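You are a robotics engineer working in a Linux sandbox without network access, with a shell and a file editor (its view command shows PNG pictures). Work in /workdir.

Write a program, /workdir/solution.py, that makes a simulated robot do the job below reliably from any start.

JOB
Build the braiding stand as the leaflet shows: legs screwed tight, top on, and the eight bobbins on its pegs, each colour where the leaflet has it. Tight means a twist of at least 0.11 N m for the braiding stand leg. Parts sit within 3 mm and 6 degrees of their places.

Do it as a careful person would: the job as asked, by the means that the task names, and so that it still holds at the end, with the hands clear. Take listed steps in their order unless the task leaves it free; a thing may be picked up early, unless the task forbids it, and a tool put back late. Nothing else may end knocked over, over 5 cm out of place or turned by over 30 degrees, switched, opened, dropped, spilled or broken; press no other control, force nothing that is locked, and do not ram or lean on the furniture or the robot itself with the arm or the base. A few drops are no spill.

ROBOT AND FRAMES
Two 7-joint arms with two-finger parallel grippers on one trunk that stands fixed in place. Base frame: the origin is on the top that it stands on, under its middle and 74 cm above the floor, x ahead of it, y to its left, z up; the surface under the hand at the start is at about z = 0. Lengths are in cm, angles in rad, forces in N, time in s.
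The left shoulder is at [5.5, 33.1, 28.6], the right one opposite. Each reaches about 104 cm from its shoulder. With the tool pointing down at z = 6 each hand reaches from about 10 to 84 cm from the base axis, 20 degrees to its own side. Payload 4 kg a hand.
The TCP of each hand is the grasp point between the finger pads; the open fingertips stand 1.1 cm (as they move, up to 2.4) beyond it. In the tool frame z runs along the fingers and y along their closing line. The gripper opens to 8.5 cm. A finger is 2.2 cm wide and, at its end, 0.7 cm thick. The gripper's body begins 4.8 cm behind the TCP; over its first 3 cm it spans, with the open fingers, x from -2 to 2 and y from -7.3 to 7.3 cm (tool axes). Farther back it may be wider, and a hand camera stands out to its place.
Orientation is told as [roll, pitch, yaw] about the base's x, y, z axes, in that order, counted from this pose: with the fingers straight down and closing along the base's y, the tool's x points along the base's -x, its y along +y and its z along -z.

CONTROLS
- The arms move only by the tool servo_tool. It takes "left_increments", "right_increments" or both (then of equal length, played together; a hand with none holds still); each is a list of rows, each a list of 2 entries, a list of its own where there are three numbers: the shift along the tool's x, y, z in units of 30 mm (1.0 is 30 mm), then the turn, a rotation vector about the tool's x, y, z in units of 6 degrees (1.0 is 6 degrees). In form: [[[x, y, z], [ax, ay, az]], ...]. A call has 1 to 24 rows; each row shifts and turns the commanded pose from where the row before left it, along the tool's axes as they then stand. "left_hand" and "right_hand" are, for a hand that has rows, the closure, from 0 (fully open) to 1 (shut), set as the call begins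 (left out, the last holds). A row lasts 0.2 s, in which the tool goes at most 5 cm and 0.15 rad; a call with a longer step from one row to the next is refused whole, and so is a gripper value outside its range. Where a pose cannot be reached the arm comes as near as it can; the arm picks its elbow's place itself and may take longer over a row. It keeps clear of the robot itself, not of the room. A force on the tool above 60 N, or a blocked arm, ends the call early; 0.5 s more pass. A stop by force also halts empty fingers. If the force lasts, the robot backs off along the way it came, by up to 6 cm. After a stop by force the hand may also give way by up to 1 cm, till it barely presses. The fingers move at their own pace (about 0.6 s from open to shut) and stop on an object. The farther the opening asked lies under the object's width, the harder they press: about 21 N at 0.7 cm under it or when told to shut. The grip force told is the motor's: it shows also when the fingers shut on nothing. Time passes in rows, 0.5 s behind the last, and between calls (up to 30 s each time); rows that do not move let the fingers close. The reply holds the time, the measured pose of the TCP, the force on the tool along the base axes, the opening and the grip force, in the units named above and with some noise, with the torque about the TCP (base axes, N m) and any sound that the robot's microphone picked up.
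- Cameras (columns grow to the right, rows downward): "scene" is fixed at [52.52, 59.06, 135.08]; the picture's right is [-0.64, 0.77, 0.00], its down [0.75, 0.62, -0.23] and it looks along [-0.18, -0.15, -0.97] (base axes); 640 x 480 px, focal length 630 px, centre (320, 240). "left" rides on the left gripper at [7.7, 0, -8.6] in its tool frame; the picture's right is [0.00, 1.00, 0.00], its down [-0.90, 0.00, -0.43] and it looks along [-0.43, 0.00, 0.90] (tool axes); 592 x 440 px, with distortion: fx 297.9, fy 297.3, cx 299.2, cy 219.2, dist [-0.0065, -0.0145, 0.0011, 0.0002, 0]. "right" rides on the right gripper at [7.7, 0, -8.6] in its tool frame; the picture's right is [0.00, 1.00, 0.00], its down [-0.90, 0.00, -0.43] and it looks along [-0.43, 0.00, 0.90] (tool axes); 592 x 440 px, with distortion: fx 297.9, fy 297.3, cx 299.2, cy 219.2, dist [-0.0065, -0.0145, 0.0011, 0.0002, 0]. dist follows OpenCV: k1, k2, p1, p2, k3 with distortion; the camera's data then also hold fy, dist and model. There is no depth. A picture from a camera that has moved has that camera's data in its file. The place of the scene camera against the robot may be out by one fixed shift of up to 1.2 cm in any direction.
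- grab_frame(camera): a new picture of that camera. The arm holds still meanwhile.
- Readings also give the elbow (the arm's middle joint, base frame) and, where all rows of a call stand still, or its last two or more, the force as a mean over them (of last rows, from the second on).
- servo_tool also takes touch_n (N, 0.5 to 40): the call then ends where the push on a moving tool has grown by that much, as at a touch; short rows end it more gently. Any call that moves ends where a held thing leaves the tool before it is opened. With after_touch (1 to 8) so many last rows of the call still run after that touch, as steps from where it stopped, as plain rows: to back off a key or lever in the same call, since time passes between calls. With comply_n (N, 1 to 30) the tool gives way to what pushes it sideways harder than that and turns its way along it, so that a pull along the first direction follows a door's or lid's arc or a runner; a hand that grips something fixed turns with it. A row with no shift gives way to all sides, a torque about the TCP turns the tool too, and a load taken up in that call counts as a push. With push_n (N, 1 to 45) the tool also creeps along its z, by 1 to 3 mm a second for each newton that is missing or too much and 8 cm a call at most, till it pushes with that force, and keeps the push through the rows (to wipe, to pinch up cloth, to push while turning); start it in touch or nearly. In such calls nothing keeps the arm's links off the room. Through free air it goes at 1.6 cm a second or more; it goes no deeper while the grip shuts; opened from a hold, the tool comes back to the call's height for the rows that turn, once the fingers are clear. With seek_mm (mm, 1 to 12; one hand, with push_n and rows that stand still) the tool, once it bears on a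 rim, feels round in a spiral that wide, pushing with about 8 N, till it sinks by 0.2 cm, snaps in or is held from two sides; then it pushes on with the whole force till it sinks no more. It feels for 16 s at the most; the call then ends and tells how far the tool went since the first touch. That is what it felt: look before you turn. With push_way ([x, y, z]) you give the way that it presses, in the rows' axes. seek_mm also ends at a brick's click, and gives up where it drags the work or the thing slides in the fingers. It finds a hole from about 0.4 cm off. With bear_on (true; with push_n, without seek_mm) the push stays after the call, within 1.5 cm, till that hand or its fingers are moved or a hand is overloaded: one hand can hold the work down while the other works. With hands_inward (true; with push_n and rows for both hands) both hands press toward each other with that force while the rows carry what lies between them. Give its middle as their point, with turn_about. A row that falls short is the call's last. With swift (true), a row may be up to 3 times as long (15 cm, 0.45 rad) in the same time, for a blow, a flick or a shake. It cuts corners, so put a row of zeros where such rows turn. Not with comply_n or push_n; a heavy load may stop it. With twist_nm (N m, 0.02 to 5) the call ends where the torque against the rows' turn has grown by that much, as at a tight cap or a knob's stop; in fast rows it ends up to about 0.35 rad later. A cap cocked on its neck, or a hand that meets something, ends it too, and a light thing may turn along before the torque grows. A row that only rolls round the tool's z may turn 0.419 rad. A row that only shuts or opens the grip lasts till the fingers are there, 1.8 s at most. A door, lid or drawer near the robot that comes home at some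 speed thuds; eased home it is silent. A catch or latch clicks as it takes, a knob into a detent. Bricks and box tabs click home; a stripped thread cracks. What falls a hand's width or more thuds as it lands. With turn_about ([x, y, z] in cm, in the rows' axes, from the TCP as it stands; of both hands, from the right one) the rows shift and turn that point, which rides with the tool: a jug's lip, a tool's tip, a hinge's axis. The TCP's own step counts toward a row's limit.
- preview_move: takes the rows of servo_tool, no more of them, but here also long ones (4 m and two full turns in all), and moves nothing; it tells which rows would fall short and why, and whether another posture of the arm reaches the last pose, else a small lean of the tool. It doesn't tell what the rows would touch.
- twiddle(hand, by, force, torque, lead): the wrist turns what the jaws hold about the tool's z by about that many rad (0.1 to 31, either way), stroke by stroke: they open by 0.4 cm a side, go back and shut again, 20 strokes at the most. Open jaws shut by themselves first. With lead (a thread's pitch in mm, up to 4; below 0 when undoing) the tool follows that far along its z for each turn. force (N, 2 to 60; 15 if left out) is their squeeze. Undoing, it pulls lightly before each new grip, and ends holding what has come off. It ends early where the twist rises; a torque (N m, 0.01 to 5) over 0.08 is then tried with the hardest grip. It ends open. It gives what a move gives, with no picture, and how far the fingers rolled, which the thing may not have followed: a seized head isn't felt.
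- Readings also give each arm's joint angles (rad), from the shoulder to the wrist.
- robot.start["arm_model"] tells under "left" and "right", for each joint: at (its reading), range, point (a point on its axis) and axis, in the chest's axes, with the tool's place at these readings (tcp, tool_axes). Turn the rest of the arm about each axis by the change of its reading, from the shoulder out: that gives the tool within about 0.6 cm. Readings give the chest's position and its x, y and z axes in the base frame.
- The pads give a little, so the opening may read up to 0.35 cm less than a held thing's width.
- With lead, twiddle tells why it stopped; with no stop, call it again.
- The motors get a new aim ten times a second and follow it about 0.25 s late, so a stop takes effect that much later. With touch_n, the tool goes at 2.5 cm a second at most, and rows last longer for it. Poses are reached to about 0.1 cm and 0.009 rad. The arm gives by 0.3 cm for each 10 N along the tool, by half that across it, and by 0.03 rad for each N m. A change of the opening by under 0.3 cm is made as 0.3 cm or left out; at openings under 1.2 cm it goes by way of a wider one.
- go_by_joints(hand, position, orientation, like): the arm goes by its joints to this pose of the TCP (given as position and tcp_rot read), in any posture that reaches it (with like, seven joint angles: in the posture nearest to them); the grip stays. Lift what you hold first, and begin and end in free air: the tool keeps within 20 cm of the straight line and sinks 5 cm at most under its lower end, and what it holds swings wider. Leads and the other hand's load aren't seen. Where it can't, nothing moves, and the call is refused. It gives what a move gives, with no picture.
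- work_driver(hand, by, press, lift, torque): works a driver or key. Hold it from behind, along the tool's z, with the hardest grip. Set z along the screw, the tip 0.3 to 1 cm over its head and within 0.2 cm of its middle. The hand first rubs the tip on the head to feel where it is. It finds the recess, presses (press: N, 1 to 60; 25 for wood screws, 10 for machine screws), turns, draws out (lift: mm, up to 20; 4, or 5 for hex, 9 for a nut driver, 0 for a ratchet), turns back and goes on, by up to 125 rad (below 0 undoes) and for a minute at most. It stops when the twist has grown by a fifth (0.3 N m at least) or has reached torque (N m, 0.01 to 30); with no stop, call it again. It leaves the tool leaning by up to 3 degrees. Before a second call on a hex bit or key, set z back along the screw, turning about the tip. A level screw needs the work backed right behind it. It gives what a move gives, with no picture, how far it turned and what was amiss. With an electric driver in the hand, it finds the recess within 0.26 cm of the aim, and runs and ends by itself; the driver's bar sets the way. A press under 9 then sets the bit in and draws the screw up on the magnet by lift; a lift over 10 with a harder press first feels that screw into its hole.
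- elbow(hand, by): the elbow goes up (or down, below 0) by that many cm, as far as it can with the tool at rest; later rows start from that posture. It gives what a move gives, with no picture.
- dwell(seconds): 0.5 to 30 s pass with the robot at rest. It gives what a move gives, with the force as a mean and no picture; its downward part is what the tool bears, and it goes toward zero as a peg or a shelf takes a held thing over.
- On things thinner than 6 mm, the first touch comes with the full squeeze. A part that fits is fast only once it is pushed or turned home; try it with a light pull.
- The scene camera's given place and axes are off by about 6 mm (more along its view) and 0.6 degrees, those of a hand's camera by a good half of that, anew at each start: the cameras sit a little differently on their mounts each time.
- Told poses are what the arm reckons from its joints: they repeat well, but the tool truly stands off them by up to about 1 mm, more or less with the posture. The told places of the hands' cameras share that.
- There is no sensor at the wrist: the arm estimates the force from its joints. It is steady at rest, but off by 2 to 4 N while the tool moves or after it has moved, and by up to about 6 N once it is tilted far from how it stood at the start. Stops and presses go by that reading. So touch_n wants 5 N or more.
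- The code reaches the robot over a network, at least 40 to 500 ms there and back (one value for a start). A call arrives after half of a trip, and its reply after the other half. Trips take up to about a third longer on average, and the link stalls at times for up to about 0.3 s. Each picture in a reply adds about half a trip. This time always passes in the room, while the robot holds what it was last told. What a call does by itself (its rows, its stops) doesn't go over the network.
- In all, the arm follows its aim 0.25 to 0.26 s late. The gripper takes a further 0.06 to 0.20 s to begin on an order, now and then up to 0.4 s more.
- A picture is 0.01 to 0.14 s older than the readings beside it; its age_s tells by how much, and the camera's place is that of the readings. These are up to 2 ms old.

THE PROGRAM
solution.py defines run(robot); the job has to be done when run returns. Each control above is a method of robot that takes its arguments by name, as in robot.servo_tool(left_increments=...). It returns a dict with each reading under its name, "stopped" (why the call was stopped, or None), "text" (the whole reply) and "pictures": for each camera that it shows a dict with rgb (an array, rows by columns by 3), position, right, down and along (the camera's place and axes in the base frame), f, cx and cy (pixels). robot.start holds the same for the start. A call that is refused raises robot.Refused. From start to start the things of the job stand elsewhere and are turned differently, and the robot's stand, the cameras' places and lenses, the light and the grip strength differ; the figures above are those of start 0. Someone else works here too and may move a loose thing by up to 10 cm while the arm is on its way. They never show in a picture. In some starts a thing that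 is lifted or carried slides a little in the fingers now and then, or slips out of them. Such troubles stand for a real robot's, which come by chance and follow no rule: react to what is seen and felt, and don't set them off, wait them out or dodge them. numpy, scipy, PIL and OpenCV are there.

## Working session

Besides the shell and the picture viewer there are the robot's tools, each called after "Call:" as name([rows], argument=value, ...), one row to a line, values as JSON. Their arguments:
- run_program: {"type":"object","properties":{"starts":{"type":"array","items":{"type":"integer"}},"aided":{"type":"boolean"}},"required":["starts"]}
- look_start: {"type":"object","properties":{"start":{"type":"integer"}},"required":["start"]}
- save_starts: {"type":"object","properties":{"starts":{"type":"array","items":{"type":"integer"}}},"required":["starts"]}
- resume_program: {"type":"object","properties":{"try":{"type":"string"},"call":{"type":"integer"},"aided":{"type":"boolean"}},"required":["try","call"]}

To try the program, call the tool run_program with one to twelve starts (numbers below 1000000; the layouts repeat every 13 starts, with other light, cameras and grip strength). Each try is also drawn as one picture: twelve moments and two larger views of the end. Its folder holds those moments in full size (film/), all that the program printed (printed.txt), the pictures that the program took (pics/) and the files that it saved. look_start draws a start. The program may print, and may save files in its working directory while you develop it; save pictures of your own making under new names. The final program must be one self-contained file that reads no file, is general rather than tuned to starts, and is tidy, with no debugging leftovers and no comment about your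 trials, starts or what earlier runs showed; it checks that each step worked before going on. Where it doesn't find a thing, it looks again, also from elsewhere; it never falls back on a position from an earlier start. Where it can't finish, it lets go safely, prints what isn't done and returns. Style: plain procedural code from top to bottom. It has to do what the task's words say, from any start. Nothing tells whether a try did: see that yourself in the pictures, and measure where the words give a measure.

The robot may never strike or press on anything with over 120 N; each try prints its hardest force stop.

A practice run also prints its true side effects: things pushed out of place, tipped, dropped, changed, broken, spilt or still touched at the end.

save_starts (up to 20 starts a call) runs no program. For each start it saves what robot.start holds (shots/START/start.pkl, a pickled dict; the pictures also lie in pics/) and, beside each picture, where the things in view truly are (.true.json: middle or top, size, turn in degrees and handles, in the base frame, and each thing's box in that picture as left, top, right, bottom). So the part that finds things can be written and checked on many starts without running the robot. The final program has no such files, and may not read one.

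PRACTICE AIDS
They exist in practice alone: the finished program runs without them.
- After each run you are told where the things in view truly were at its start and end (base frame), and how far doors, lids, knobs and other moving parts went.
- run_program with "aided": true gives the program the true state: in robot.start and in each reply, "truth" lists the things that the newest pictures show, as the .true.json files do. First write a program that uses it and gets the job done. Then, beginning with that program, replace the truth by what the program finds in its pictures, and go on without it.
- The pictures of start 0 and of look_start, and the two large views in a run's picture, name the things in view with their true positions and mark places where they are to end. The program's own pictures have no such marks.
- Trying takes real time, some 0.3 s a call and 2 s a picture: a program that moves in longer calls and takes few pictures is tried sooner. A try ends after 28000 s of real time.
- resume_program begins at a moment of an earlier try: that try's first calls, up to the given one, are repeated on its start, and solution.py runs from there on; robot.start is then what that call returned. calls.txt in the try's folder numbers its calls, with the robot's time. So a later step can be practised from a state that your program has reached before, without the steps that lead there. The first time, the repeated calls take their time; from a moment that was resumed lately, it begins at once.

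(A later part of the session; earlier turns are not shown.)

```bash
cd /workdir && python dev/build.py final && wc -l solution.py && awk 'length>120' solution.py | wc -l && grep -n -i -E "truth|dev|debug|inject|open\(" solution.py | head -20; diff solution.py dev/final_v2.py
```

```text
1497 lines
unused: []
twice: set()
1497 solution.py
0
66c66
< # The work: the order of inserts and pegs, the least and most twist for a leg (N m), and how often a step is tried.
---
> # The work: the order of inserts and pegs, the twist for the legs (N m), and how often a step is tried.
68c68
< TWIST, MOST_TWIST = 0.15, 0.5
---
> TWIST = 0.15
78,80c78,80
< # How far under its shoulder a leg is held, a fallen one's place between the pads, and the opening that frees it.
< LEG_GRIP, LEG_PINCH, LEG_FREE = 1.4, (0, 0, 1.45), 3.4
< # A bobbin's place between the pads, the height at which it is held, and the tilts that get it in between the legs.
---
> # The grips: how far under its shoulder a leg is held and a fallen one's place between the pads; a bobbin's place
> # between the pads and the height at which it is held; how far from its middle and how high the top is held.
> LEG_GRIP, LEG_PINCH = 1.4, (0, 0, 1.45)
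83d82
< # How far from its middle and how high the top is held.
1250,1257c1249
<     set_opening(job, LEG_FREE)
< 
< 
< def nip_leg(job):
<     """Give a seated leg a last, slow turn with the hardest grip, for a margin over the twist that was felt."""
<     set_opening(job, 0)
<     send(job, [[[0, 0, 0], [0, 0, 0.4]]] * 4 + [STILL], twist_nm=MOST_TWIST)
<     set_opening(job, LEG_FREE)
---
>     set_opening(job, 3.4)
1270c1262
<         job.reading = job.robot.twiddle(hand="left", by=22, torque=TWIST, force=15, lead=10 * PITCH)
---
>         job.reading = job.robot.twiddle(hand="left", by=22, torque=TWIST, force=25, lead=10 * PITCH)
1272c1264
<         set_opening(job, LEG_FREE)
---
>         set_opening(job, 3.4)
1275d1266
<             nip_leg(job)
1492,1493c1483
<         legs, bobbins = ([step for step, _ in to_do].count(kind) for kind in (mount_leg, mount_bobbin))
<         print(f"Gave up, since {trouble}. Not done: {legs} of the legs, {bobbins} of the bobbins and the top.")
---
>         print(f"Gave up, since {trouble}. Not done:", ", ".join(f"{step.__name__} {seat}" for step, seat in to_do))
```

```bash
cd /workdir && sed -n 1,420p solution.py
```

```text
"""Build the braiding stand: four legs, eight bobbins, then the top.

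The left arm does the work and finds everything with its own camera.
Lengths are in cm, angles in rad, all in the base frame unless said otherwise.

A "stance" is a tool pose with a level closing line: (x, y, z, azimuth, tilt).
The azimuth is the side that the camera is on; a negative tilt lifts that side.
A "post" is an upright cylinder: (x, y, radius, bottom, top). A "ball" is (x, y, z, radius).
A "thing" is a loose part with its colour and its pose (place and axes).
"""
from types import SimpleNamespace

import cv2
import numpy as np
from scipy.sparse import csr_matrix
from scipy.sparse.csgraph import dijkstra
from scipy.spatial.transform import Rotation

UP = np.array([0.0, 0.0, 1.0])
UPRIGHT = np.eye(3)

# The kit.
FOOT_R, FOOT_H = 11.8, 2.2
LEG_CIRCLE, PEG_CIRCLE = 5.2, 9.21
PEG_R, PEG_TOP = 0.38, 4.6
LEG_BODY, STUD, TENON = 18.0, 1.1, 1.6
PITCH, THREAD = 0.125, 0.375
SEAT = FOOT_H + LEG_BODY
RACK_H, RACK_SHOULDER, TRAY_FLOOR = 4.4, 19.9, 0.4
QUARTERS = [(np.cos(angle), np.sin(angle)) for angle in np.radians(np.arange(45, 360, 90))]
EIGHTHS = [(np.cos(angle), np.sin(angle)) for angle in np.radians(np.arange(22.5, 360, 45))]

# The parts. A leg is measured from the shoulder under its tenon, the other parts from their undersides.
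#   radius, low, high: its size          width, opening, lift: how it is gripped and lifted clear
#   seats: its places on the foot        within: how near to its seat it has to sit
#   shape: its edges, as posts           core: points that show its colour       balls: the room that it takes up
#   footing, toppled, play, sitting: how far it may shift and turn from where it is thought to be,
#   when it stands loose, leans or lies, is in the fingers or is on its seat
LEG = SimpleNamespace(
    name="leg", radius=1.1, low=-LEG_BODY - STUD, high=TENON, width=2.2, opening=4.4, lift=7.5, within=0.25,
    seats=np.array([(LEG_CIRCLE * x, LEG_CIRCLE * y, SEAT) for x, y in QUARTERS]),
    shape=np.array([(0, 0, 1.09, -17.9, -0.1), (0, 0, 0.5, 0, 1.39), (0, 0, 0.32, 1.6, 1.6)]),
    core=np.array([(0, 0, z) for z in np.linspace(-17, 1, 10)]),
    balls=np.array([(0, 0, z, 1.2) for z in np.linspace(-17.9, 0.5, 14)]),
    footing=(0.3, 0.3, 0.1, 0.01, 0.01, 0), toppled=(0.4, 0.4, 0.2, 0.08, 0.08, 0.08),
    play=(0.2, 0.2, 0.3, 0.01, 0.01, 0), sitting=(0.02, 0.02, 0.5, 0, 0, 0))
BOBBIN = SimpleNamespace(
    name="bobbin", radius=1.8, low=0, high=3.4, width=3.6, opening=4.8, lift=5, within=0.35,
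    seats=np.array([(PEG_CIRCLE * x, PEG_CIRCLE * y, FOOT_H) for x, y in EIGHTHS]),
    shape=np.array([(0, 0, 1.8, 2.95, 3.15), (0, 0, 1.6, 0.5, 2.9), (0, 0, 1.8, 0.25, 0.45)]
                   + [(0, 0, radius, 3.37, 3.37) for radius in (1.38, 0.65, 0.4)]),
    core=np.array([(x, y, z) for x, y in QUARTERS for z in (1.2, 2.2, 3.3)]),
    balls=np.array([(0, 0, 1.2, 1.9), (0, 0, 2.2, 1.9)]),
    footing=(0.3, 0.3, 0.2, 0, 0, 0), toppled=(0.4, 0.4, 0.05, 0, 0, 0.08),
    play=(0.2, 0.2, 0.3, 0.02, 0.02, 0), sitting=(0.1, 0.1, 0.3, 0, 0, 0))
TOP = SimpleNamespace(
    name="top", radius=7.8, low=0, high=1.6, width=5.9, opening=7.2, lift=5, within=0.3,
    seats=np.array([(0, 0, SEAT)]),
    shape=np.array([(0, 0, 7.78, 0.3, 1.45), (0, 0, 2.57, 1.58, 1.58)]
                   + [(LEG_CIRCLE * x, LEG_CIRCLE * y, 0.53, 1.58, 1.58) for x, y in QUARTERS]),
    core=np.array([(r * x, r * y, 1.6) for x, y in EIGHTHS for r in (3.4, 7)]),
    balls=np.array([(r * np.cos(a), r * np.sin(a), 0.8, 1.6) for r in (3, 6.6) for a in np.arange(0, 6.2, 0.39)]),
    footing=(0.5, 0.5, 0, 0, 0, 0.05), toppled=(0.4, 0.4, 0.2, 0.08, 0.08, 0.08),
    play=(0.3, 0.3, 0.3, 0.02, 0.02, 0.02), sitting=(0.1, 0.1, 0.3, 0.02, 0.02, 0.02))

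# The work: the order of inserts and pegs, the least and most twist for a leg (N m), and how often a step is tried.
HOLE_ORDER, PEG_ORDER = (1, 0, 2, 3), (4, 3, 2, 1, 0, 7, 6, 5)
TWIST, MOST_TWIST = 0.15, 0.5
TRIES = 9

# The arm.
UPPER_ARM, FOREARM, WRIST = 42.1, 31.4, 30.95
FULL_OPENING = 8.5
DOWN_POSE = np.diag([-1.0, 1.0, -1.0])
STILL = [[0, 0, 0], [0, 0, 0]]
ALL_ROUND = np.radians(np.arange(0, 360, 4))

# How far under its shoulder a leg is held, a fallen one's place between the pads, and the opening that frees it.
LEG_GRIP, LEG_PINCH, LEG_FREE = 1.4, (0, 0, 1.45), 3.4
# A bobbin's place between the pads, the height at which it is held, and the tilts that get it in between the legs.
PINCH, BOBBIN_GRIP = (0, 0, 1.6), 2.1
BOBBIN_TILTS = np.radians([-64, -58, -52, -46, -40, -34, -28])
# How far from its middle and how high the top is held.
TOP_GRIP, TOP_GRIP_Z = 4.73, 2.07
# A choice is a score, a stance and whether the wrist is flipped. One that scores under HOPELESS cannot be used.
HOPELESS, NO_CHOICE = -20, (-99, None, None)

# Where the hand looks from: (bearing from the shoulder in degrees, distance, height), and stances for the leaflet.
LOOKOUTS = [(10, 25, 32), (-45, 25, 36), (-78, 23, 36), (62, 28, 32),
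            (-22, 33, 33), (40, 36, 32), (85, 32, 30), (-62, 34, 37)]
READING_STANCES = [(14, 53, 23, 0.15, 0.75), (17, 48, 26, 0.0, 0.7), (14, 58, 22, 0.45, 0.8)]

# The pictures: each colour's range of hue and its least saturation, and the contrast of a faint edge.
HUES = {"wood": (11, 40, 0.16), "pale wood": (28, 40, 0.16), "yellow": (41, 68, 0.3),
        "green": (90, 160, 0.22), "blue": (205, 250, 0.3), "red": (-22, 10, 0.3)}
FAINT = 0.12
# How the leaflet's printed colours differ from the brown that they stand on.
INKS = {"yellow": (0.35, 0.46, -0.81), "blue": (-0.65, -0.1, 0.75),
        "red": (0.78, -0.6, -0.18), "green": (-0.76, 0.64, 0.12)}
# The part of the table that is searched.
CELL = 0.25
TABLE = np.dstack(np.meshgrid(np.arange(-4, 50, CELL), np.arange(-22, 82, CELL), 0.0, indexing="ij"))


class Trouble(Exception):
    """A step did not work."""


# ---------------------------------------------------------------- geometry

def wrap(angle, period=2 * np.pi):
    return (angle + period / 2) % period - period / 2


def heading(angle):
    angle = np.asarray(angle, float)
    return np.stack([np.cos(angle), np.sin(angle), 0 * angle], -1)


def turn(vector):
    return Rotation.from_rotvec(vector).as_matrix()


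def turn_between(a, b):
    """The rotation vector that takes axes a to axes b, in a's frame."""
    return Rotation.from_matrix(a.T @ b).as_rotvec()


def axes_of(stance):
    stance = np.asarray(stance, float)
    side, tilt = heading(stance[..., 3]), stance[..., 4, None]
    x = side * np.cos(tilt) - UP * np.sin(tilt)
    z = -side * np.sin(tilt) - UP * np.cos(tilt)
    return np.stack([x, np.cross(z, x), z], -1)


def stances_at(points, azimuths, tilts, offset=(0, 0, 0)):
    """The stances that put the tool-frame point `offset` on one of the points, with each azimuth and tilt."""
    stances = np.array([(*point, azimuth, tilt) for point in np.atleast_2d(points)
                        for tilt in np.atleast_1d(tilts) for azimuth in np.atleast_1d(azimuths)], float)
    stances[:, :3] -= axes_of(stances) @ offset
    return stances


def raised(stance, by):
    return stance + [0, 0, by, 0, 0]


def bearing_of(way):
    return np.arctan2(way[..., 1], way[..., 0])


def patch(centre, radius, step):
    """A level grid of places within `radius` of the centre."""
    steps = np.arange(-int(radius / step), int(radius / step) + 1) * step
    return centre + np.array([(x, y, 0) for x in steps for y in steps if np.hypot(x, y) <= radius])


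# ---------------------------------------------------------------- what is where

def supposing(state, **changes):
    """A copy of the job or of a thing, with these changes."""
    return SimpleNamespace(**{**vars(state), **changes})


def loose(job, part):
    return [thing for thing in job.loose if thing.part is part]


def without(job, thing):
    return supposing(job, loose=[other for other in job.loose if other is not thing])


def stands(thing):
    return thing.axes[2, 2] > 0.995


def middle(thing):
    return thing.place + (thing.part.low + thing.part.high) / 2 * thing.axes[:, 2]


def turned_over(thing):
    return supposing(thing, place=2 * middle(thing) - thing.place, axes=thing.axes * [1, -1, -1])


def balls_of(thing):
    balls = thing.part.balls
    return np.column_stack([thing.place + balls[:, :3] @ thing.axes.T, balls[:, 3]])


def posts_of(thing):
    x, y, z = thing.place
    if stands(thing):
        return [(x, y, thing.part.radius, z + thing.part.low, z + thing.part.high)]
    return [(x, y, radius, z - radius, z + radius) for x, y, z, radius in balls_of(thing)]


def seats(job, part):
    """The places of a part on the foot."""
    return job.foot.place + part.seats @ job.foot.axes.T


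def built_in(job):
    """The parts that sit on their seats, as things."""
    return [SimpleNamespace(part=part, place=place, axes=job.foot.axes) for part in (LEG, BOBBIN, TOP)
            for k, place in enumerate(seats(job, part)) if (part.name, k) in job.built]


def obstacles(job):
    """Everything known to stand on the table, as posts."""
    x, y, z = job.shoulder
    posts = [(x, y, 5.7, 0, 75), (x, y, 7.3, z - 7, z + 9), (-2, 0, 7.5, 0, 100)]
    if job.foot:
        posts.append((*job.foot.place[:2], FOOT_R, 0, FOOT_H))
        posts += [(x, y, PEG_R, z, PEG_TOP) for k, (x, y, z) in enumerate(seats(job, BOBBIN))
                  if ("bobbin", k) not in job.built]
        posts += [post for thing in built_in(job) for post in posts_of(thing)]
    posts += [(x, y, 3.7, 0, RACK_H) for x, y, _ in job.rack]
    return np.array(posts + [post for thing in job.loose for post in posts_of(thing)])


# ---------------------------------------------------------------- planning

def joints_for(job, stances, flipped):
    """Joint angles of the left arm, elbow up and wrist plain or flipped, and the slack to their limits."""
    stances = np.atleast_2d(stances)
    axes = axes_of(stances)
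    wrist = stances[:, :3] - WRIST * axes[:, :, 2] - job.shoulder
    bearing = bearing_of(wrist)
    span = np.linalg.norm(wrist, axis=1)
    bend = np.arccos(np.clip((span ** 2 - UPPER_ARM ** 2 - FOREARM ** 2) / (2 * UPPER_ARM * FOREARM), -1, 1))
    lean = np.arccos(wrist[:, 2] / span) - np.arctan2(FOREARM * np.sin(bend), UPPER_ARM + FOREARM * np.cos(bend))
    forearm = Rotation.from_euler("ZY", np.stack([bearing, lean + bend], 1)).as_matrix()
    hand = forearm.transpose(0, 2, 1) @ axes
    sign = -1 if flipped else 1
    twist = np.arctan2(sign * hand[:, 1, 2], sign * hand[:, 0, 2])
    flex = np.arccos(np.clip(hand[:, 2, 2], -1, 1))
    roll = np.arctan2(-sign * hand[:, 2, 1], sign * hand[:, 2, 0])
    slack = np.min([2.49 - bend, bend - 0.3, 1.97 - flex, flex - 0.2, 2.9 - abs(twist), 2.9 - abs(roll),
                    2.4 - abs(bearing), (np.hypot(wrist[:, 0], wrist[:, 1]) - 11) / 20], axis=0)
    return np.stack([-bearing, lean, 0 * lean, bend, twist, sign * flex, roll], 1), slack


def unwound(stance, joints):
    """The same stance, with the whole turns of its azimuth as the arm makes them at these joint angles."""
    near = joints[2] - joints[0] - joints[4] - joints[6]
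    return np.array([*stance[:3], near + wrap(stance[3] - near), stance[4]])


def fingertip(opening):
    return np.interp(opening, [3.5, 5, 6.5, 8.5], [2.4, 2.25, 1.9, 1.1])


def hand_balls(opening):
    """The hand as balls in the tool frame: its body and camera, then each finger with its links."""
    half, tip = opening / 2, fingertip(opening)
    knuckle = [np.interp(opening, [0, 3.5, 8.5], values) for values in ([5.1, 5.8, 6.1], [-6.4, -7, -8.5])]
    balls = [(5, 0, -11.3, 1), (5.9, 0, -15, 2.3), (0, 0, -31, 5.5)]
    balls += [(0, 0, z, 3.9) for z in np.arange(-12.5, -28, -3)]
    for s in (-1, 1):
        balls += [(0, s * 3.8, -8.2, 1.6), (0, s, -6.6, 1.9), (0, s * 2, -8.6, 2), (s * 2.2, 0, -11.2, 1.8),
                  (-4.3, s * 0.8, -9, 1.5), (-4.3, s * 0.8, -11, 1.5),
                  (8, s * 0.7, -9.6, 1.9), (5.9, s * 2.4, -15, 2.3)]
        for x in (-0.7, 0.7):
            balls += [(x, s * (half + 0.35), tip - z, 0.4) for z in (0.4, 1.4)]
            balls += [(x, s * (half + 0.9), tip - z, 0.45) for z in (1.0, 1.8, 2.6, 3.4)]
        balls += [(0, s * (half + 0.75), tip - z, 0.6) for z in (1.2, 2.4)]
        for y, z in np.linspace([half + 1.7, tip - 4.7], knuckle, 5):
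            balls.append((0, s * y, z, 1.2 if z > -4 else 0.95))
        for y, z in np.linspace([half + 1.0, tip - 4.5], [1.3, -7.6], 4):
            balls += [(x, s * y, z, 0.8) for x in (-1.2, 1.2)]
    return np.array(balls)


def clearance(stances, balls, posts):
    """The narrowest gap between the balls and the posts, the table or the leaflet behind the arm."""
    stances = np.atleast_2d(stances)
    at = (stances[:, None, :3] + balls[:, :3] @ axes_of(stances).transpose(0, 2, 1)).astype(np.float32)
    gap = np.minimum(at[..., 2], 0.94 * at[..., 0] + 0.33 * np.minimum(at[..., 2], 34))
    for x, y, radius, bottom, top in posts.astype(np.float32):
        out = np.hypot(at[..., 0] - x, at[..., 1] - y) - radius
        over = np.maximum(at[..., 2] - top, bottom - at[..., 2])
        gap = np.minimum(gap, np.minimum(np.maximum(out, over), 0) + np.hypot(out.clip(0), over.clip(0)))
    return (gap - balls[:, 3]).min(1)


def distance(a, b):
    return np.linalg.norm((a - b) * [1, 1, 1, 12, 20], axis=-1)


def find_route(job, start, goal, balls):
    """The shortest chain of stances from start to goal that keeps clear and in reach, or None."""
    posts = obstacles(job)
    ends = np.array([start, goal])
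    end_gap, end_slack = clearance(ends, balls, posts), joints_for(job, ends, job.flipped)[1]

    def good(stances):
        away = distance(stances[:, None], ends)
        gap = np.minimum(1.4, np.where(away < 3, end_gap, end_gap.clip(0) + 0.1 * (away - 3)).min(1) - 0.2)
        slack = np.minimum(0, (end_slack - 0.02 + 0.004 * away).min(1))
        return (clearance(stances, balls, posts) >= gap) & (joints_for(job, stances, job.flipped)[1] >= slack)

    def open_way(a, b):
        stances = np.linspace(a, b, int(distance(a, b) / 1.2) + 3)
        return abs(np.diff(joints_for(job, stances, job.flipped)[0], axis=0)).max() < 0.6 and good(stances).all()

    if open_way(start, goal):
        return [start, goal]
    random = np.random.default_rng(len(posts))
    back = axes_of(ends)[:, :, 2]
    near = [end + [*(way * [-b, -b, 0] + UP * u), 0, 0] for end, way in zip(ends, back)
            for b in (0, 3, 6, 10) for u in (0, 3, 7, 12, 18) if b or u]
    for count, spread in ((300, 1.0), (700, 1.3), (1100, 1.8)):
        share = random.random((12 * count, 1)) * 1.2 - 0.1
        mixed = start + share.clip(0, 1) * (goal - start)
        mixed[::2, :3] += WRIST * (axes_of(mixed)[:, :, 2] - back[0] - share * (back[1] - back[0]))[::2]
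        mixed += random.normal(size=mixed.shape) * [7, 7, 0, 0.3, 0.1] * spread * random.random(share.shape) ** 0.5
        mixed[:, 2] += 16 * spread * random.random(len(mixed)) ** 3
        nodes = np.vstack([near, mixed[joints_for(job, mixed, job.flipped)[1] > 0][:4 * count]])
        nodes = np.vstack([ends, nodes[good(nodes)][:count]])
        length = distance(nodes[:, None], nodes)
        cost = length * (1 + length / 12) * (1 + (nodes[:, None, 2] + nodes[:, 2]) / 40) * (length < 16)
        tried = set()
        for _ in range(count):
            before = dijkstra(csr_matrix(cost), indices=1, return_predecessors=True)[1]
            if before[0] < 0:
                break
            chain = [0]
            while chain[-1] != 1:
                chain.append(before[chain[-1]])
            steps = set(zip(chain, chain[1:]))
            blocked = [(a, b) for a, b in steps - tried if not open_way(nodes[a], nodes[b])]
            tried |= steps
            for a, b in blocked:
                cost[a, b] = cost[b, a] = 0
            if not blocked:
                route = [0]
                while route[-1] < len(chain) - 1:
                    route.append(next(k for k in range(len(chain) - 1, route[-1], -1)
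                                      if k == route[-1] + 1 or open_way(nodes[chain[route[-1]]], nodes[chain[k]])))
                return [nodes[chain[k]] for k in route]
    return None


def room_at(job, stances, opening, lift, flipped):
    """The room that the hand has at each stance and up to `lift` above it, less where the arm can hardly reach."""
    slack = np.min([joints_for(job, raised(stances, by), flipped)[1] for by in (0, lift)], axis=0)
    room, near = np.full(len(stances), -5.0), slack > -0.03
    if near.any():
        balls, posts = hand_balls(opening), obstacles(job)
        gaps = [clearance(raised(stances[near], by), balls, posts) for by in (0, lift / 2, lift)]
        room[near] = np.min([*gaps, 0.3 + np.maximum(15 * slack[near].clip(max=0), -1) + 5 * slack[near]], axis=0)
    return room


def needs_flip(job, stances, flipped):
    """Whether the wrist has to be flipped or wound back on the way to each stance."""
    twist = joints_for(job, stances, flipped)[0][:, 4]
    return (flipped != job.flipped) | (flipped & (twist * job.reading["left_joint angles"][4] < 0))


def choose(job, stances, part, bonus, flip_cost=0.0, postures=(False, True)):
    """The best of these stances for the hand: its score (-99 if none has room), itself and the wrist's posture.

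    Several lists of stances stand for moves, from the first list through the others."""
    moves, options = stances.reshape(-1, *stances.shape[-2:]), []
    for flipped in postures:
        room = np.min([room_at(job, some, part.opening, part.lift, flipped) for some in moves], axis=0)
        twists = np.array([joints_for(job, some, flipped)[0][:, [4, 6]] for some in moves])
        scores = room.clip(max=0.8) + bonus - flip_cost * needs_flip(job, moves[0], flipped)
        scores[(room < -0.15) | (np.ptp(twists, axis=0).max(1) > 2)] = -99
        options.append((scores.max(), moves[0, scores.argmax()], flipped))
    return max(options, key=lambda option: option[0])


def gate(job, flipped):
    """A stance high in front of the arm, where the wrist is nearly straight and can be flipped."""
    return stances_at(job.shoulder + [29, 3, 25], 0.1, -1.38 if flipped else -0.52, (0, 0, -WRIST))[0]


# ---------------------------------------------------------------- moving

def tool_pose(job, hand="left"):
    reading = job.reading
    axes = Rotation.from_euler("xyz", reading[hand + "_tcp_rot"]).as_matrix() @ DOWN_POSE
    return np.array(reading[hand + "_position"], float), axes


def stance_now(job):
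    place, axes = tool_pose(job)
    azimuth = np.arctan2(axes[0, 1], -axes[1, 1])
    tilt = np.arctan2(-axes[:, 2] @ heading(azimuth), -axes[2, 2])
    return unwound([*place, azimuth, tilt], job.reading["left_joint angles"])


def way_to(job, stance):
    """A stance as the goal of a move, in the wrist's present posture."""
    return unwound(stance, joints_for(job, stance, job.flipped)[0][0])


def pose_of(stance):
    return np.array(stance[:3], float), axes_of(stance)


def rows_through(poses):
    return [[(a.T @ (q - p) / 3).tolist(), (turn_between(a, b) / np.radians(6)).tolist()]
            for (p, a), (q, b) in zip(poses, poses[1:])]


def send(job, rows, hand="left", **options):
    """Play the rows; tell whether they ran to their end."""
    for first in range(0, len(rows), 24):
        job.reading = job.robot.servo_tool(**{hand + "_increments": rows[first:first + 24]}, **options)
        if job.reading["stopped"] or "out of reach" in job.reading["text"]:
            return False
    return True


def glide(job, place, axes, step=2.5, rest=0, hand="left", **options):
    """Go straight to a pose."""
```

```bash
cd /workdir && cp solution.py dev/final_v3.py && cp -r src dev/src_v3 && sed -n 420,860p solution.py
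```

```text
    """Go straight to a pose."""
    start, start_axes = tool_pose(job, hand)
    vector = turn_between(start_axes, axes)
    count = int(max(np.linalg.norm(place - start) / step, np.linalg.norm(vector) / 0.13)) + 1
    poses = [(start + t * (place - start), start_axes @ turn(t * vector)) for t in np.linspace(0, 1, count + 1)]
    return send(job, rows_through(poses) + [STILL] * rest, hand, **options)


def settle(job, place, axes, points=((0, 0, 0),), within=0.06):
    """Nudge the tool until these tool-frame points are where the pose puts them, unless it bears on something."""
    for _ in range(3):
        now, now_axes = tool_pose(job)
        off = np.linalg.norm(now - place + np.array(points) @ (now_axes - axes).T, axis=1).max()
        if off < within or job.reading["left_contact_force"][2] > 9:
            return
        glide(job, place, axes, step=1.0, rest=1)


def set_opening(job, opening):
    send(job, [STILL], left_hand=float(np.clip(1 - opening / FULL_OPENING, 0, 1)))


def load(job):
    """The held thing in the base frame."""
    place, axes = tool_pose(job)
    return supposing(job.held, place=place + axes @ job.held.place, axes=axes @ job.held.axes)


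def in_hand(job, thing):
    """A thing in the tool frame."""
    place, axes = tool_pose(job)
    return supposing(thing, place=axes.T @ (thing.place - place), axes=axes.T @ thing.axes)


def hand_and_load(job):
    balls = hand_balls(job.reading["left_opening"])
    return np.vstack([balls, balls_of(job.held)]) if job.held else balls


def shift(job, way, step=1.5, **options):
    """Move the tool straight without turning it."""
    place, axes = tool_pose(job)
    return glide(job, place + way, axes, step, **options)


def keep_elbow_up(job):
    """Lift the elbow if it has drifted down to one side, where the plans do not expect the arm."""
    lean = joints_for(job, stance_now(job), job.flipped)[0][0, 1]
    sag = job.shoulder[2] + UPPER_ARM * np.cos(lean) - job.reading["left_elbow"][2]
    if sag > 2:
        job.reading = job.robot.elbow(hand="left", by=sag + 1)


def follow(job, route):
    """Move along a route, the slower the less room there is."""
    balls, posts = hand_and_load(job), obstacles(job)
    poses = [tool_pose(job)]
    for a, b in zip(route, route[1:]):
        stances = np.linspace(a, b, int(distance(a, b) / 0.8) + 2)
        step = np.clip(1.2 * clearance(stances, balls, posts), 1.0, 3.0 if job.held else 4.2)
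        change = abs(stances[1] - stances[0])
        rows = np.maximum(np.linalg.norm(change[:3]) / step, np.hypot(*change[3:]) / (0.11 if job.held else 0.135))
        clock = np.cumsum(rows) - rows[0]
        shares = np.interp(np.linspace(0, clock[-1], int(clock[-1]) + 2), clock, np.linspace(0, 1, len(clock)))
        poses += [pose_of(a + share * (b - a)) for share in [*shares[1:], 1]]
    for first in range(0, len(poses) - 1, 14):
        if not send(job, rows_through(poses[first:first + 15])):
            return False
        keep_elbow_up(job)
    return True


def go_by_joints(job, stance, flipped):
    angles = Rotation.from_matrix(axes_of(stance) @ DOWN_POSE).as_euler("xyz")
    job.reading = job.robot.go_by_joints(hand="left", position=stance[:3].tolist(), orientation=angles.tolist(),
                                         like=joints_for(job, stance, flipped)[0][0].tolist())
    job.flipped = flipped


def go_round(job, goal):
    """Go to a stance by a clear way; tell whether there is one."""
    route = find_route(job, stance_now(job), way_to(job, goal), hand_and_load(job))
    if route and not follow(job, route):
        raise Trouble("the arm stopped on its way: " + str(job.reading["stopped"] or "out of reach"))
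    return bool(route)


def pass_gate(job, flipped):
    """Bring the arm into a plain posture at the gate."""
    if not go_round(job, gate(job, job.flipped)):
        raise Trouble("the hand finds no way out")
    go_by_joints(job, gate(job, flipped), flipped)


def travel(job, goal, flipped=False):
    """Bring the hand to a stance, by way of the gate if the wrist has to be flipped or there is no other way."""
    if needs_flip(job, goal, flipped)[0] or not go_round(job, goal):
        pass_gate(job, flipped)
        if not go_round(job, goal):
            raise Trouble("there is no clear way for the hand")


# ---------------------------------------------------------------- seeing

def look(job):
    """Take a picture with the left hand's camera; prepare its colours, its edges and where the hand leaves it open."""
    picture = job.robot.grab_frame(camera="left")["pictures"]["left"]
    rgb = cv2.GaussianBlur(picture["rgb"].astype(np.float32), (0, 0), 0.7) + 1
    if job.grey is None:
        job.grey = np.median((rgb / rgb.mean(2, keepdims=True))[:260].reshape(-1, 3), axis=0)
    rgb /= job.grey * np.percentile(rgb[:260], 70)
    hue, saturation, value = cv2.split(cv2.cvtColor(rgb, cv2.COLOR_RGB2HSV))
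    colours = {name: (((hue - low) % 360 < high - low) & (saturation > least) & (value > 0.16)).astype(np.float32)
               for name, (low, high, least) in HUES.items()}
    colours["light"] = value
    tone = np.log(rgb + 0.15)
    tone = 2 * tone - 1.3 * tone.mean(2, keepdims=True)
    across, down = cv2.Sobel(tone, -1, 1, 0) / 4, cv2.Sobel(tone, -1, 0, 1) / 4
    edges = np.dstack([(across ** 2 - down ** 2).sum(2), 2 * (across * down).sum(2)])
    edges /= (across ** 2 + down ** 2).sum(2, keepdims=True) + FAINT ** 2
    view = SimpleNamespace(picture=picture, colours=colours, tone=tone, edges=edges)
    aim(view, job.mount)
    place, axes = tool_pose(job)
    half, tip = job.reading["left_opening"] / 2, fingertip(job.reading["left_opening"])
    hand = ((value < 0.5) & (saturation < 0.3)).astype(np.uint8)
    hand[:int(project(view, place + 2.6 * axes[:, 2] + 1.1 * axes[:, 0])[1])] = 0
    for side in (-1, 1):
        pad = [(x, side * (half + y), tip - z) for x in (-1.1, 1.1) for y in (0.1, 0.8) for z in (0, 3.8)]
        cv2.fillConvexPoly(hand, cv2.convexHull(project(view, place + pad @ axes.T).astype(np.int32)), 1)
    hand[[0, -1]] = hand[:, [0, -1]] = 1
    hand = cv2.dilate(cv2.morphologyEx(hand, cv2.MORPH_CLOSE, np.ones((7, 7))), np.ones((5, 5)))
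    view.open = 1 - hand.astype(np.float32)
    return view


def aim(view, mount):
    """Set the view's place and axes: as told, put right by the error of the camera's mount."""
    told = np.array([view.picture[name] for name in ("right", "down", "along")]).T
    view.place, view.axes = view.picture["position"] + told @ mount[:3], told @ turn(mount[3:])


def project(view, points):
    lens, seen = view.picture, (points - view.place) @ view.axes
    x, y = (seen[..., k] / seen[..., 2].clip(0.5) for k in (0, 1))
    k1, k2, p1, p2, k3 = lens["dist"]
    r2 = (x * x + y * y).clip(0, 2)
    gain = 1 + r2 * (k1 + r2 * (k2 + r2 * k3))
    pixels = np.stack([lens["f"] * (x * gain + 2 * p1 * x * y + p2 * (r2 + 2 * x * x)) + lens["cx"],
                       lens["fy"] * (y * gain + 2 * p2 * x * y + p1 * (r2 + 2 * y * y)) + lens["cy"]], -1)
    return np.where(seen[..., 2:] > 0.5, pixels, -999)


def sample(image, pixels):
    flat = np.resize(pixels.astype(np.float32), (pixels.size // 2000 + 1, 1000, 2))
    values = cv2.remap(image, flat, None, cv2.INTER_LINEAR).reshape(-1, *image.shape[2:])
    return values[:pixels.size // 2].reshape(*pixels.shape[:-1], *image.shape[2:])


def hidden(points, eye, posts):
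    """Which points lie behind a post, as seen from the eye."""
    x, y, z = np.ascontiguousarray(points.reshape(-1, 3).T, np.float32)
    dx, dy, dz = np.ascontiguousarray((eye - points).reshape(-1, 3).T + 1e-5, np.float32)
    level, behind = dx * dx + dy * dy + 1e-12, np.zeros(len(x), bool)
    passing = x * dy - y * dx
    for post_x, post_y, radius, bottom, top in np.array(posts, np.float32):
        if top - bottom > 0.1:
            k = np.flatnonzero((post_x * dy - post_y * dx - passing) ** 2 < radius ** 2 * level)
            off_x, off_y = post_x - x[k], post_y - y[k]
            ends = (bottom + 0.03 - z[k]) / dz[k], (top - 0.03 - z[k]) / dz[k]
            first, last = np.minimum(*ends).clip(0, 1), np.maximum(*ends).clip(0, 1)
            nearest = ((off_x * dx[k] + off_y * dy[k]) / level[k]).clip(first, last)
            behind[k] |= (last > first) & (np.hypot(nearest * dx[k] - off_x, nearest * dy[k] - off_y) < radius - 0.02)
    return behind.reshape(points.shape[:-1])


def outline(view, shape, places, axes, posts):
    """Points on the edges of a shape at each of its poses, their pixels, their normals and how much each counts."""
    eye = ((view.place - places)[:, None] @ axes)
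    points, steps = [], []
    for x, y, radius, bottom, top in shape:
        round_about = heading(np.linspace(0, 2 * np.pi, int(14 + 9 * radius), endpoint=False))
        for z in {bottom, top}:
            points.append(0 * eye + [x, y, z] + radius * round_about)
            steps.append(0 * eye + np.cross(UP, round_about) * 2 * np.pi * radius / len(round_about))
        if top - bottom > 1:
            heights, step = np.linspace(bottom + 0.2, top - 0.2, int(4 + 1.5 * (top - bottom)), retstep=True)
            toward = np.arctan2(eye[..., 1] - y, eye[..., 0] - x)
            aside = np.arccos(radius / np.hypot(eye[..., 0] - x, eye[..., 1] - y).clip(radius))
            for side in (-1, 1):
                points.append([x, y, 0] + radius * heading(toward + side * aside) + heights[:, None] * UP)
                steps.append(0 * points[-1] + step * UP * (aside[..., None] > 0))
    points, steps = np.concatenate(points, 1), np.concatenate(steps, 1)
    counts = ~hidden(points, eye, shape)
    points, steps = places[:, None] + points @ axes.transpose(0, 2, 1), steps @ axes.transpose(0, 2, 1)
    pixels = project(view, points)
    along = (project(view, points + 0.01 * steps) - pixels) * 100
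    length = np.linalg.norm(along, axis=-1) + 1e-9
    counts = counts * ~hidden(points, view.place, posts) * (sample(view.open, pixels) > 0.99) * (length / 3).clip(0, 1)
    return points, pixels, along[..., ::-1] * [1, -1] / length[..., None], counts


def match(views, shape, places, axes, posts, blur):
    """How well the edges in the views bear out each pose, from about 0 to 1."""
    axes = np.broadcast_to(axes, (len(places), 3, 3))
    score, total = 0, 8
    for view in views:
        _, pixels, normals, counts = outline(view, shape, places, axes, posts)
        edges = sample(cv2.GaussianBlur(view.edges, (0, 0), blur), pixels)
        x, y = normals[..., 0], normals[..., 1]
        score = score + (counts * (edges[..., 0] * (x * x - y * y) + edges[..., 1] * 2 * x * y)).sum(1)
        total = total + counts.sum(1)
    return score / total


def fit(job, views, shape, place, axes, spread, posts, reaches=(6, 3, 2), with_mount=False):
    """Draw a shape onto the edges in the views; `spread` tells how far it may shift and turn.

    Gives the pose, the share of its edges that were found, and how many edge points were in sight."""
    scale = np.array([*spread, *with_mount * np.array([0.4, 0.4, 0.4, 0.008, 0.008, 0.008])])
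    gone = np.zeros(12)
    for reach in reaches:
        offsets, parts = np.arange(-reach - 1.5, reach + 1.6, 0.5), []
        for view in views:
            points, pixels, normals, counts = (a[0] for a in outline(view, shape, place[None], axes[None], posts))
            points, pixels, normals, counts = (a[counts > 0] for a in (points, pixels, normals, counts))
            tones = sample(view.tone, pixels[:, None] + offsets[:, None] * normals[:, None])
            seen = (points - view.place) @ view.axes
            slope = np.column_stack([normals, -(normals * seen[:, :2]).sum(1) / seen[:, 2]])
            slope *= view.picture["f"] / seen[:, 2:]
            turned = slope @ view.axes.T
            slopes = np.hstack([turned, np.cross(points - place, turned), -slope, -np.cross(seen, slope)])
            parts.append((np.linalg.norm(tones[:, 4:] - tones[:, :-4], axis=2), counts, slopes * scale))
        steps, counts, slopes = (np.concatenate(a) for a in zip(*parts))
        before, peak, after = steps[:, :-2], steps[:, 1:-1], steps[:, 2:]
        strength = (peak > before) * (peak >= after) * peak ** 2 / (peak ** 2 + FAINT ** 2)
        at = offsets[3:-3] + 0.25 * ((after - before) / (2 * peak - before - after).clip(1e-6)).clip(-1, 1)
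        change = np.zeros(12)
        for width in np.geomspace(reach / 2, max(reach / 6, 0.6), 7):
            pull = strength * np.exp(-0.5 * ((at - (slopes @ change)[:, None]) / width) ** 2)
            weight = counts / (pull.sum(1) + 0.3)
            change = np.linalg.solve((slopes.T * weight * pull.sum(1)) @ slopes + 2 * np.eye(12),
                                     slopes.T @ (weight * (pull * at).sum(1)) - 2 * gone)
        gone += change
        place, axes = place + (change * scale)[:3], turn((change * scale)[3:6]) @ axes
        if with_mount:
            job.mount = job.mount + (change * scale)[6:]
            for view in views:
                aim(view, job.mount)
    found = (strength * (abs(at - (slopes @ change)[:, None]) < 1)).max(1)
    return SimpleNamespace(place=place, axes=axes, found=counts @ found / (counts.sum() + 1), sight=counts.sum())


# ---------------------------------------------------------------- finding

def share(views, colour, points, posts):
    """How often the views show this colour at these points, and how often they show the points at all."""
    hits, sight = 0, 0
    for view in views:
        pixels = project(view, points)
        seen = sample(view.open, pixels) * ~hidden(points, view.place, posts)
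        hits, sight = hits + seen * sample(view.colours[colour], pixels), sight + seen
    return hits / (sight + 1e-6), sight


def tint(views, thing, places, axes, posts):
    """The share of a thing's core that shows its colour, for each of these poses."""
    shown, sight = share(views, thing.colour, places[:, None] + thing.part.core @ axes.transpose(0, 2, 1), posts)
    return ((shown * sight).sum(1) + 1) / (sight.sum(1) + 2)


def band(image, inner, outer):
    """The mean of a map of the table over a ring round each place."""
    steps = np.arange(-int(outer / CELL), int(outer / CELL) + 1) * CELL
    kernel = (np.hypot(steps, steps[:, None]) >= inner) & (np.hypot(steps, steps[:, None]) <= outer)
    return cv2.filter2D(image.astype(np.float32), -1, kernel / kernel.sum(), borderType=cv2.BORDER_CONSTANT)


def peaks(score, least, apart, count):
    """The table's best places by this score, the best first."""
    score, places = score.copy(), []
    while len(places) < count and score.max() > least:
        places.append(TABLE[np.unravel_index(score.argmax(), score.shape)].copy())
        score[np.linalg.norm(TABLE - places[-1], axis=2) < apart] = least
    return places


def bare(posts):
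    """A map of where none of the posts stands on the table."""
    return np.all([np.hypot(TABLE[..., 0] - x, TABLE[..., 1] - y) > radius for x, y, radius, _, _ in posts], axis=0)


def best_views(views, point, posts):
    """The three views that show a place best."""
    def worth(view):
        return share([view], "wood", patch(point, 3, 1), posts)[1].mean() / np.linalg.norm(view.place - point)

    return sorted(views, key=worth)[-3:]


def spin(views, shape, place, axes, turns, posts):
    """The axes, turned about their own z by at most `turns`, that fit the views best."""
    options = axes @ turn(np.arange(-turns, turns + 0.01, 0.035)[:, None] * UP)
    return options[match(views, shape, np.tile(place, (len(options), 1)), options, posts, 1.5).argmax()]


def foot_shape(job):
    """The foot with all that is on it."""
    shape = [(0, 0, FOOT_R, 0.1, FOOT_H - 0.1)]
    shape += [(x, y, radius, FOOT_H, FOOT_H) for k, (x, y, _) in enumerate(LEG.seats) for radius in (0.45, 0.79)
              if ("leg", k) not in job.built]
    shape += [(x, y, PEG_R, z, PEG_TOP - 0.15) for k, (x, y, z) in enumerate(BOBBIN.seats)
              if ("bobbin", k) not in job.built]
    shape += [post + [x, y, 0, z, z] for part in (LEG, BOBBIN, TOP) for k, (x, y, z) in enumerate(part.seats)
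              for post in part.shape[:4] if (part.name, k) in job.built]
    return np.array(shape)


def fit_foot(job, views, foot, turns, reach, least):
    """The foot near this pose, or None if less than the share `least` of its edges shows."""
    shape, doubt = foot_shape(job), 0.0 if job.mount.any() else 1.0
    posts = [*obstacles(supposing(job, foot=None)), *(posts_of(load(job)) if job.held else [])]
    rim = fit(job, views, shape[:1], foot.place, UPRIGHT, (1, 1, doubt, 0, 0, 0),
              [*posts, *obstacles(supposing(job, foot=foot))[4:]], (reach, reach / 2))
    axes = spin(views, shape[1:], rim.place, foot.axes, turns, posts)
    foot = fit(job, views, shape, rim.place, axes, (0.5, 0.5, doubt, 0, 0, 0.05), posts, (5, 3, 2))
    return supposing(foot, place=foot.place * [1, 1, 0]) if foot.found > least and foot.sight > 60 else None


def find_foot(job, views):
    """Search the whole table for the foot."""
    wood = share(views, "wood", TABLE + FOOT_H * UP, obstacles(job)[:3])[0]
    axes = job.foot.axes if job.foot else UPRIGHT
    for place in peaks(band(wood, 0, FOOT_R - 0.5) - band(wood, FOOT_R + 0.6, FOOT_R + 2), 0.25, 2, 4):
        foot = fit_foot(job, views, SimpleNamespace(place=place, axes=axes), np.pi / 4, 14, 0.42)
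        if foot:
            return foot
    return None


def calibrate(job, views):
    """Work out how the camera truly sits on the hand from views of the foot from several sides."""
    job.foot = fit(job, views, foot_shape(job), job.foot.place, job.foot.axes, (1, 1, 0, 0, 0, 0.1),
                   obstacles(supposing(job, foot=None)), (14, 10, 6, 4, 3, 2, 2), with_mount=True)
    if job.foot.found < 0.45:
        job.mount = np.zeros(6)
        raise Trouble("the views of the foot do not agree")


def resting_poses(part, middles, floors, leans, sides):
    """The poses in which a part rests on one of the floors, leaning by these angles (degrees) to so many sides."""
    axes = turn([np.radians(lean) * heading(2 * np.pi * k / sides)
                 for lean in leans for k in range(sides if lean else 1)])
    rise = abs(axes[:, 2, 2]).clip(0, 1)
    heights = np.array(floors)[:, None] + (part.high - part.low) / 2 * rise + part.radius * np.sqrt(1 - rise ** 2)
    places = (middles * [1, 1, 0])[:, None, None] + heights[..., None] * UP - (part.low + part.high) / 2 * axes[:, :, 2]
    return places.reshape(-1, 3), np.broadcast_to(axes, (*places.shape, 3)).reshape(-1, 3, 3)


def slide(views, leg, posts):
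    """A leg's pose, slid along its axis or turned end for end, at which its ends show most plainly."""
    options = []
    for way in [leg] if leg.axes[2, 2] > 0.5 else [leg, turned_over(leg)]:
        places = way.place + np.arange(-6.6, 6.7, 0.2)[:, None] * way.axes[:, 2]
        edges = match(views, LEG.shape, places, way.axes, posts, 1.2)
        scores = 3 * edges[3:-3] - edges[:-6] - edges[6:]
        options.append((scores.max(), places[3 + scores.argmax()], way.axes))
    return max(options, key=lambda option: option[0])[1:]


def fit_thing(job, views, thing, places, axes, posts, starts=1, blur=1.2):
    """The thing as it fits the views best, starting from the likeliest of these poses; `found` tells how well."""
    part, axes = thing.part, np.broadcast_to(axes, (len(places), 3, 3))
    tints = tint(views, thing, places, axes, posts)
    likely = np.argsort(-tints)[:1200]
    scores = match(views, part.shape, places[likely], axes[likely], posts, blur) + 0.3 * tints[likely]
    fits = []
    for _ in range(starts):
        best = likely[scores.argmax()]
        seen = supposing(thing, place=places[best], axes=axes[best])
        spread = part.footing if seen.axes[2, 2] > 0.999 else part.toppled
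        if part is TOP:
            seen = fit(job, views, part.shape[:2], seen.place, seen.axes, spread, posts, (12, 6, 3))
            seen.axes = spin(views, part.shape[2:], seen.place, seen.axes, np.pi / 4, posts)
        elif part is LEG and len(views) > 1:
            seen = fit(job, views, part.shape, seen.place, seen.axes, spread, posts, (3.3 * blur, 3))
            seen.place, seen.axes = slide(views, supposing(seen, part=LEG), posts)
        seen = fit(job, views, part.shape, seen.place, seen.axes, spread, posts, (3.3 * blur, 3, 2))
        seen = supposing(thing, **vars(seen))
        seen.found *= seen.sight > 30 and tint(views, seen, seen.place[None], seen.axes[None], posts)[0] > 0.48
        fits.append(seen)
        scores[axes[likely, :, 2] @ axes[best, :, 2] > 0.99] -= 1
    seen = max(fits, key=lambda seen: seen.found)
    return seen


def lacking(job, part, colour):
    """How many such parts are neither built in nor known to lie about."""
    built = [k for name, k in job.built if name == part.name and (part is not BOBBIN or job.plan[k] == colour)]
    about = [thing for thing in loose(job, part) if thing.colour == colour]
    return (2 if part is BOBBIN else len(part.seats)) - len(built) - len(about)


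def book(job, thing):
    """Note a thing that was found: as built in if it sits on a seat of its own, else as loose."""
    part = thing.part
    off = np.linalg.norm(seats(job, part) - thing.place, axis=1)
    seat = int(off.argmin())
    near = off[seat] < part.within + (THREAD if part is LEG else 0)
    if near and stands(thing) and (part is not BOBBIN or job.plan[seat] == thing.colour):
        job.built.add((part.name, seat))
    else:
        job.loose.append(thing)


def book_best(job, things, least):
    """Note the best of these fits, as many as are lacking, but none in the place of another of its kind."""
    for thing in sorted(things, key=lambda thing: -thing.found):
        part, centres = thing.part, balls_of(thing)[:, None, :3]
        apart = all(np.linalg.norm(centres - balls_of(other)[:, :3], axis=2).min() > 1.15 * part.radius
                    for other in job.loose + built_in(job) if other.part is part)
        if thing.found > least and apart and centres[..., 2].min() > 0 and lacking(job, part, thing.colour):
            book(job, thing)


def find_top(job, views):
    """Look for the top: flat or leaning on the table, or else on the legs."""
    top, posts = SimpleNamespace(part=TOP, colour="wood"), obstacles(job)
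    wood = share(views, "wood", TABLE + 2.5 * UP, posts[:3])[0] * bare(posts)
    score = band(wood, 2.8, TOP.radius - 0.5) - band(wood, TOP.radius + 0.6, TOP.radius + 2) - band(wood, 0, 1) / 2
    guesses = [(centre, [0]) for centre in peaks(score, 0.15, 4, 3)] + [(job.foot.place, [SEAT, SEAT + TENON])]
    for centre, floors in guesses:
        if lacking(job, TOP, "wood"):
            poses = resting_poses(TOP, patch(centre, 3.5, 0.7), floors, (0, 9, 18, 27), 10)
            plainest = best_views(views, centre + floors[0] * UP, posts)
            book_best(job, [fit_thing(job, plainest, top, *poses, posts, 3, 2.5)], 0.45)


def find_standing_legs(job, views):
    """Look for legs that stand in the rack or in the foot."""
    leg, posts = SimpleNamespace(part=LEG, colour="wood"), obstacles(job)
    wood, sight = share(views, "wood", TABLE[::2, ::2, None] + np.arange(7, 20, 3)[:, None] * UP, posts[:3])
```

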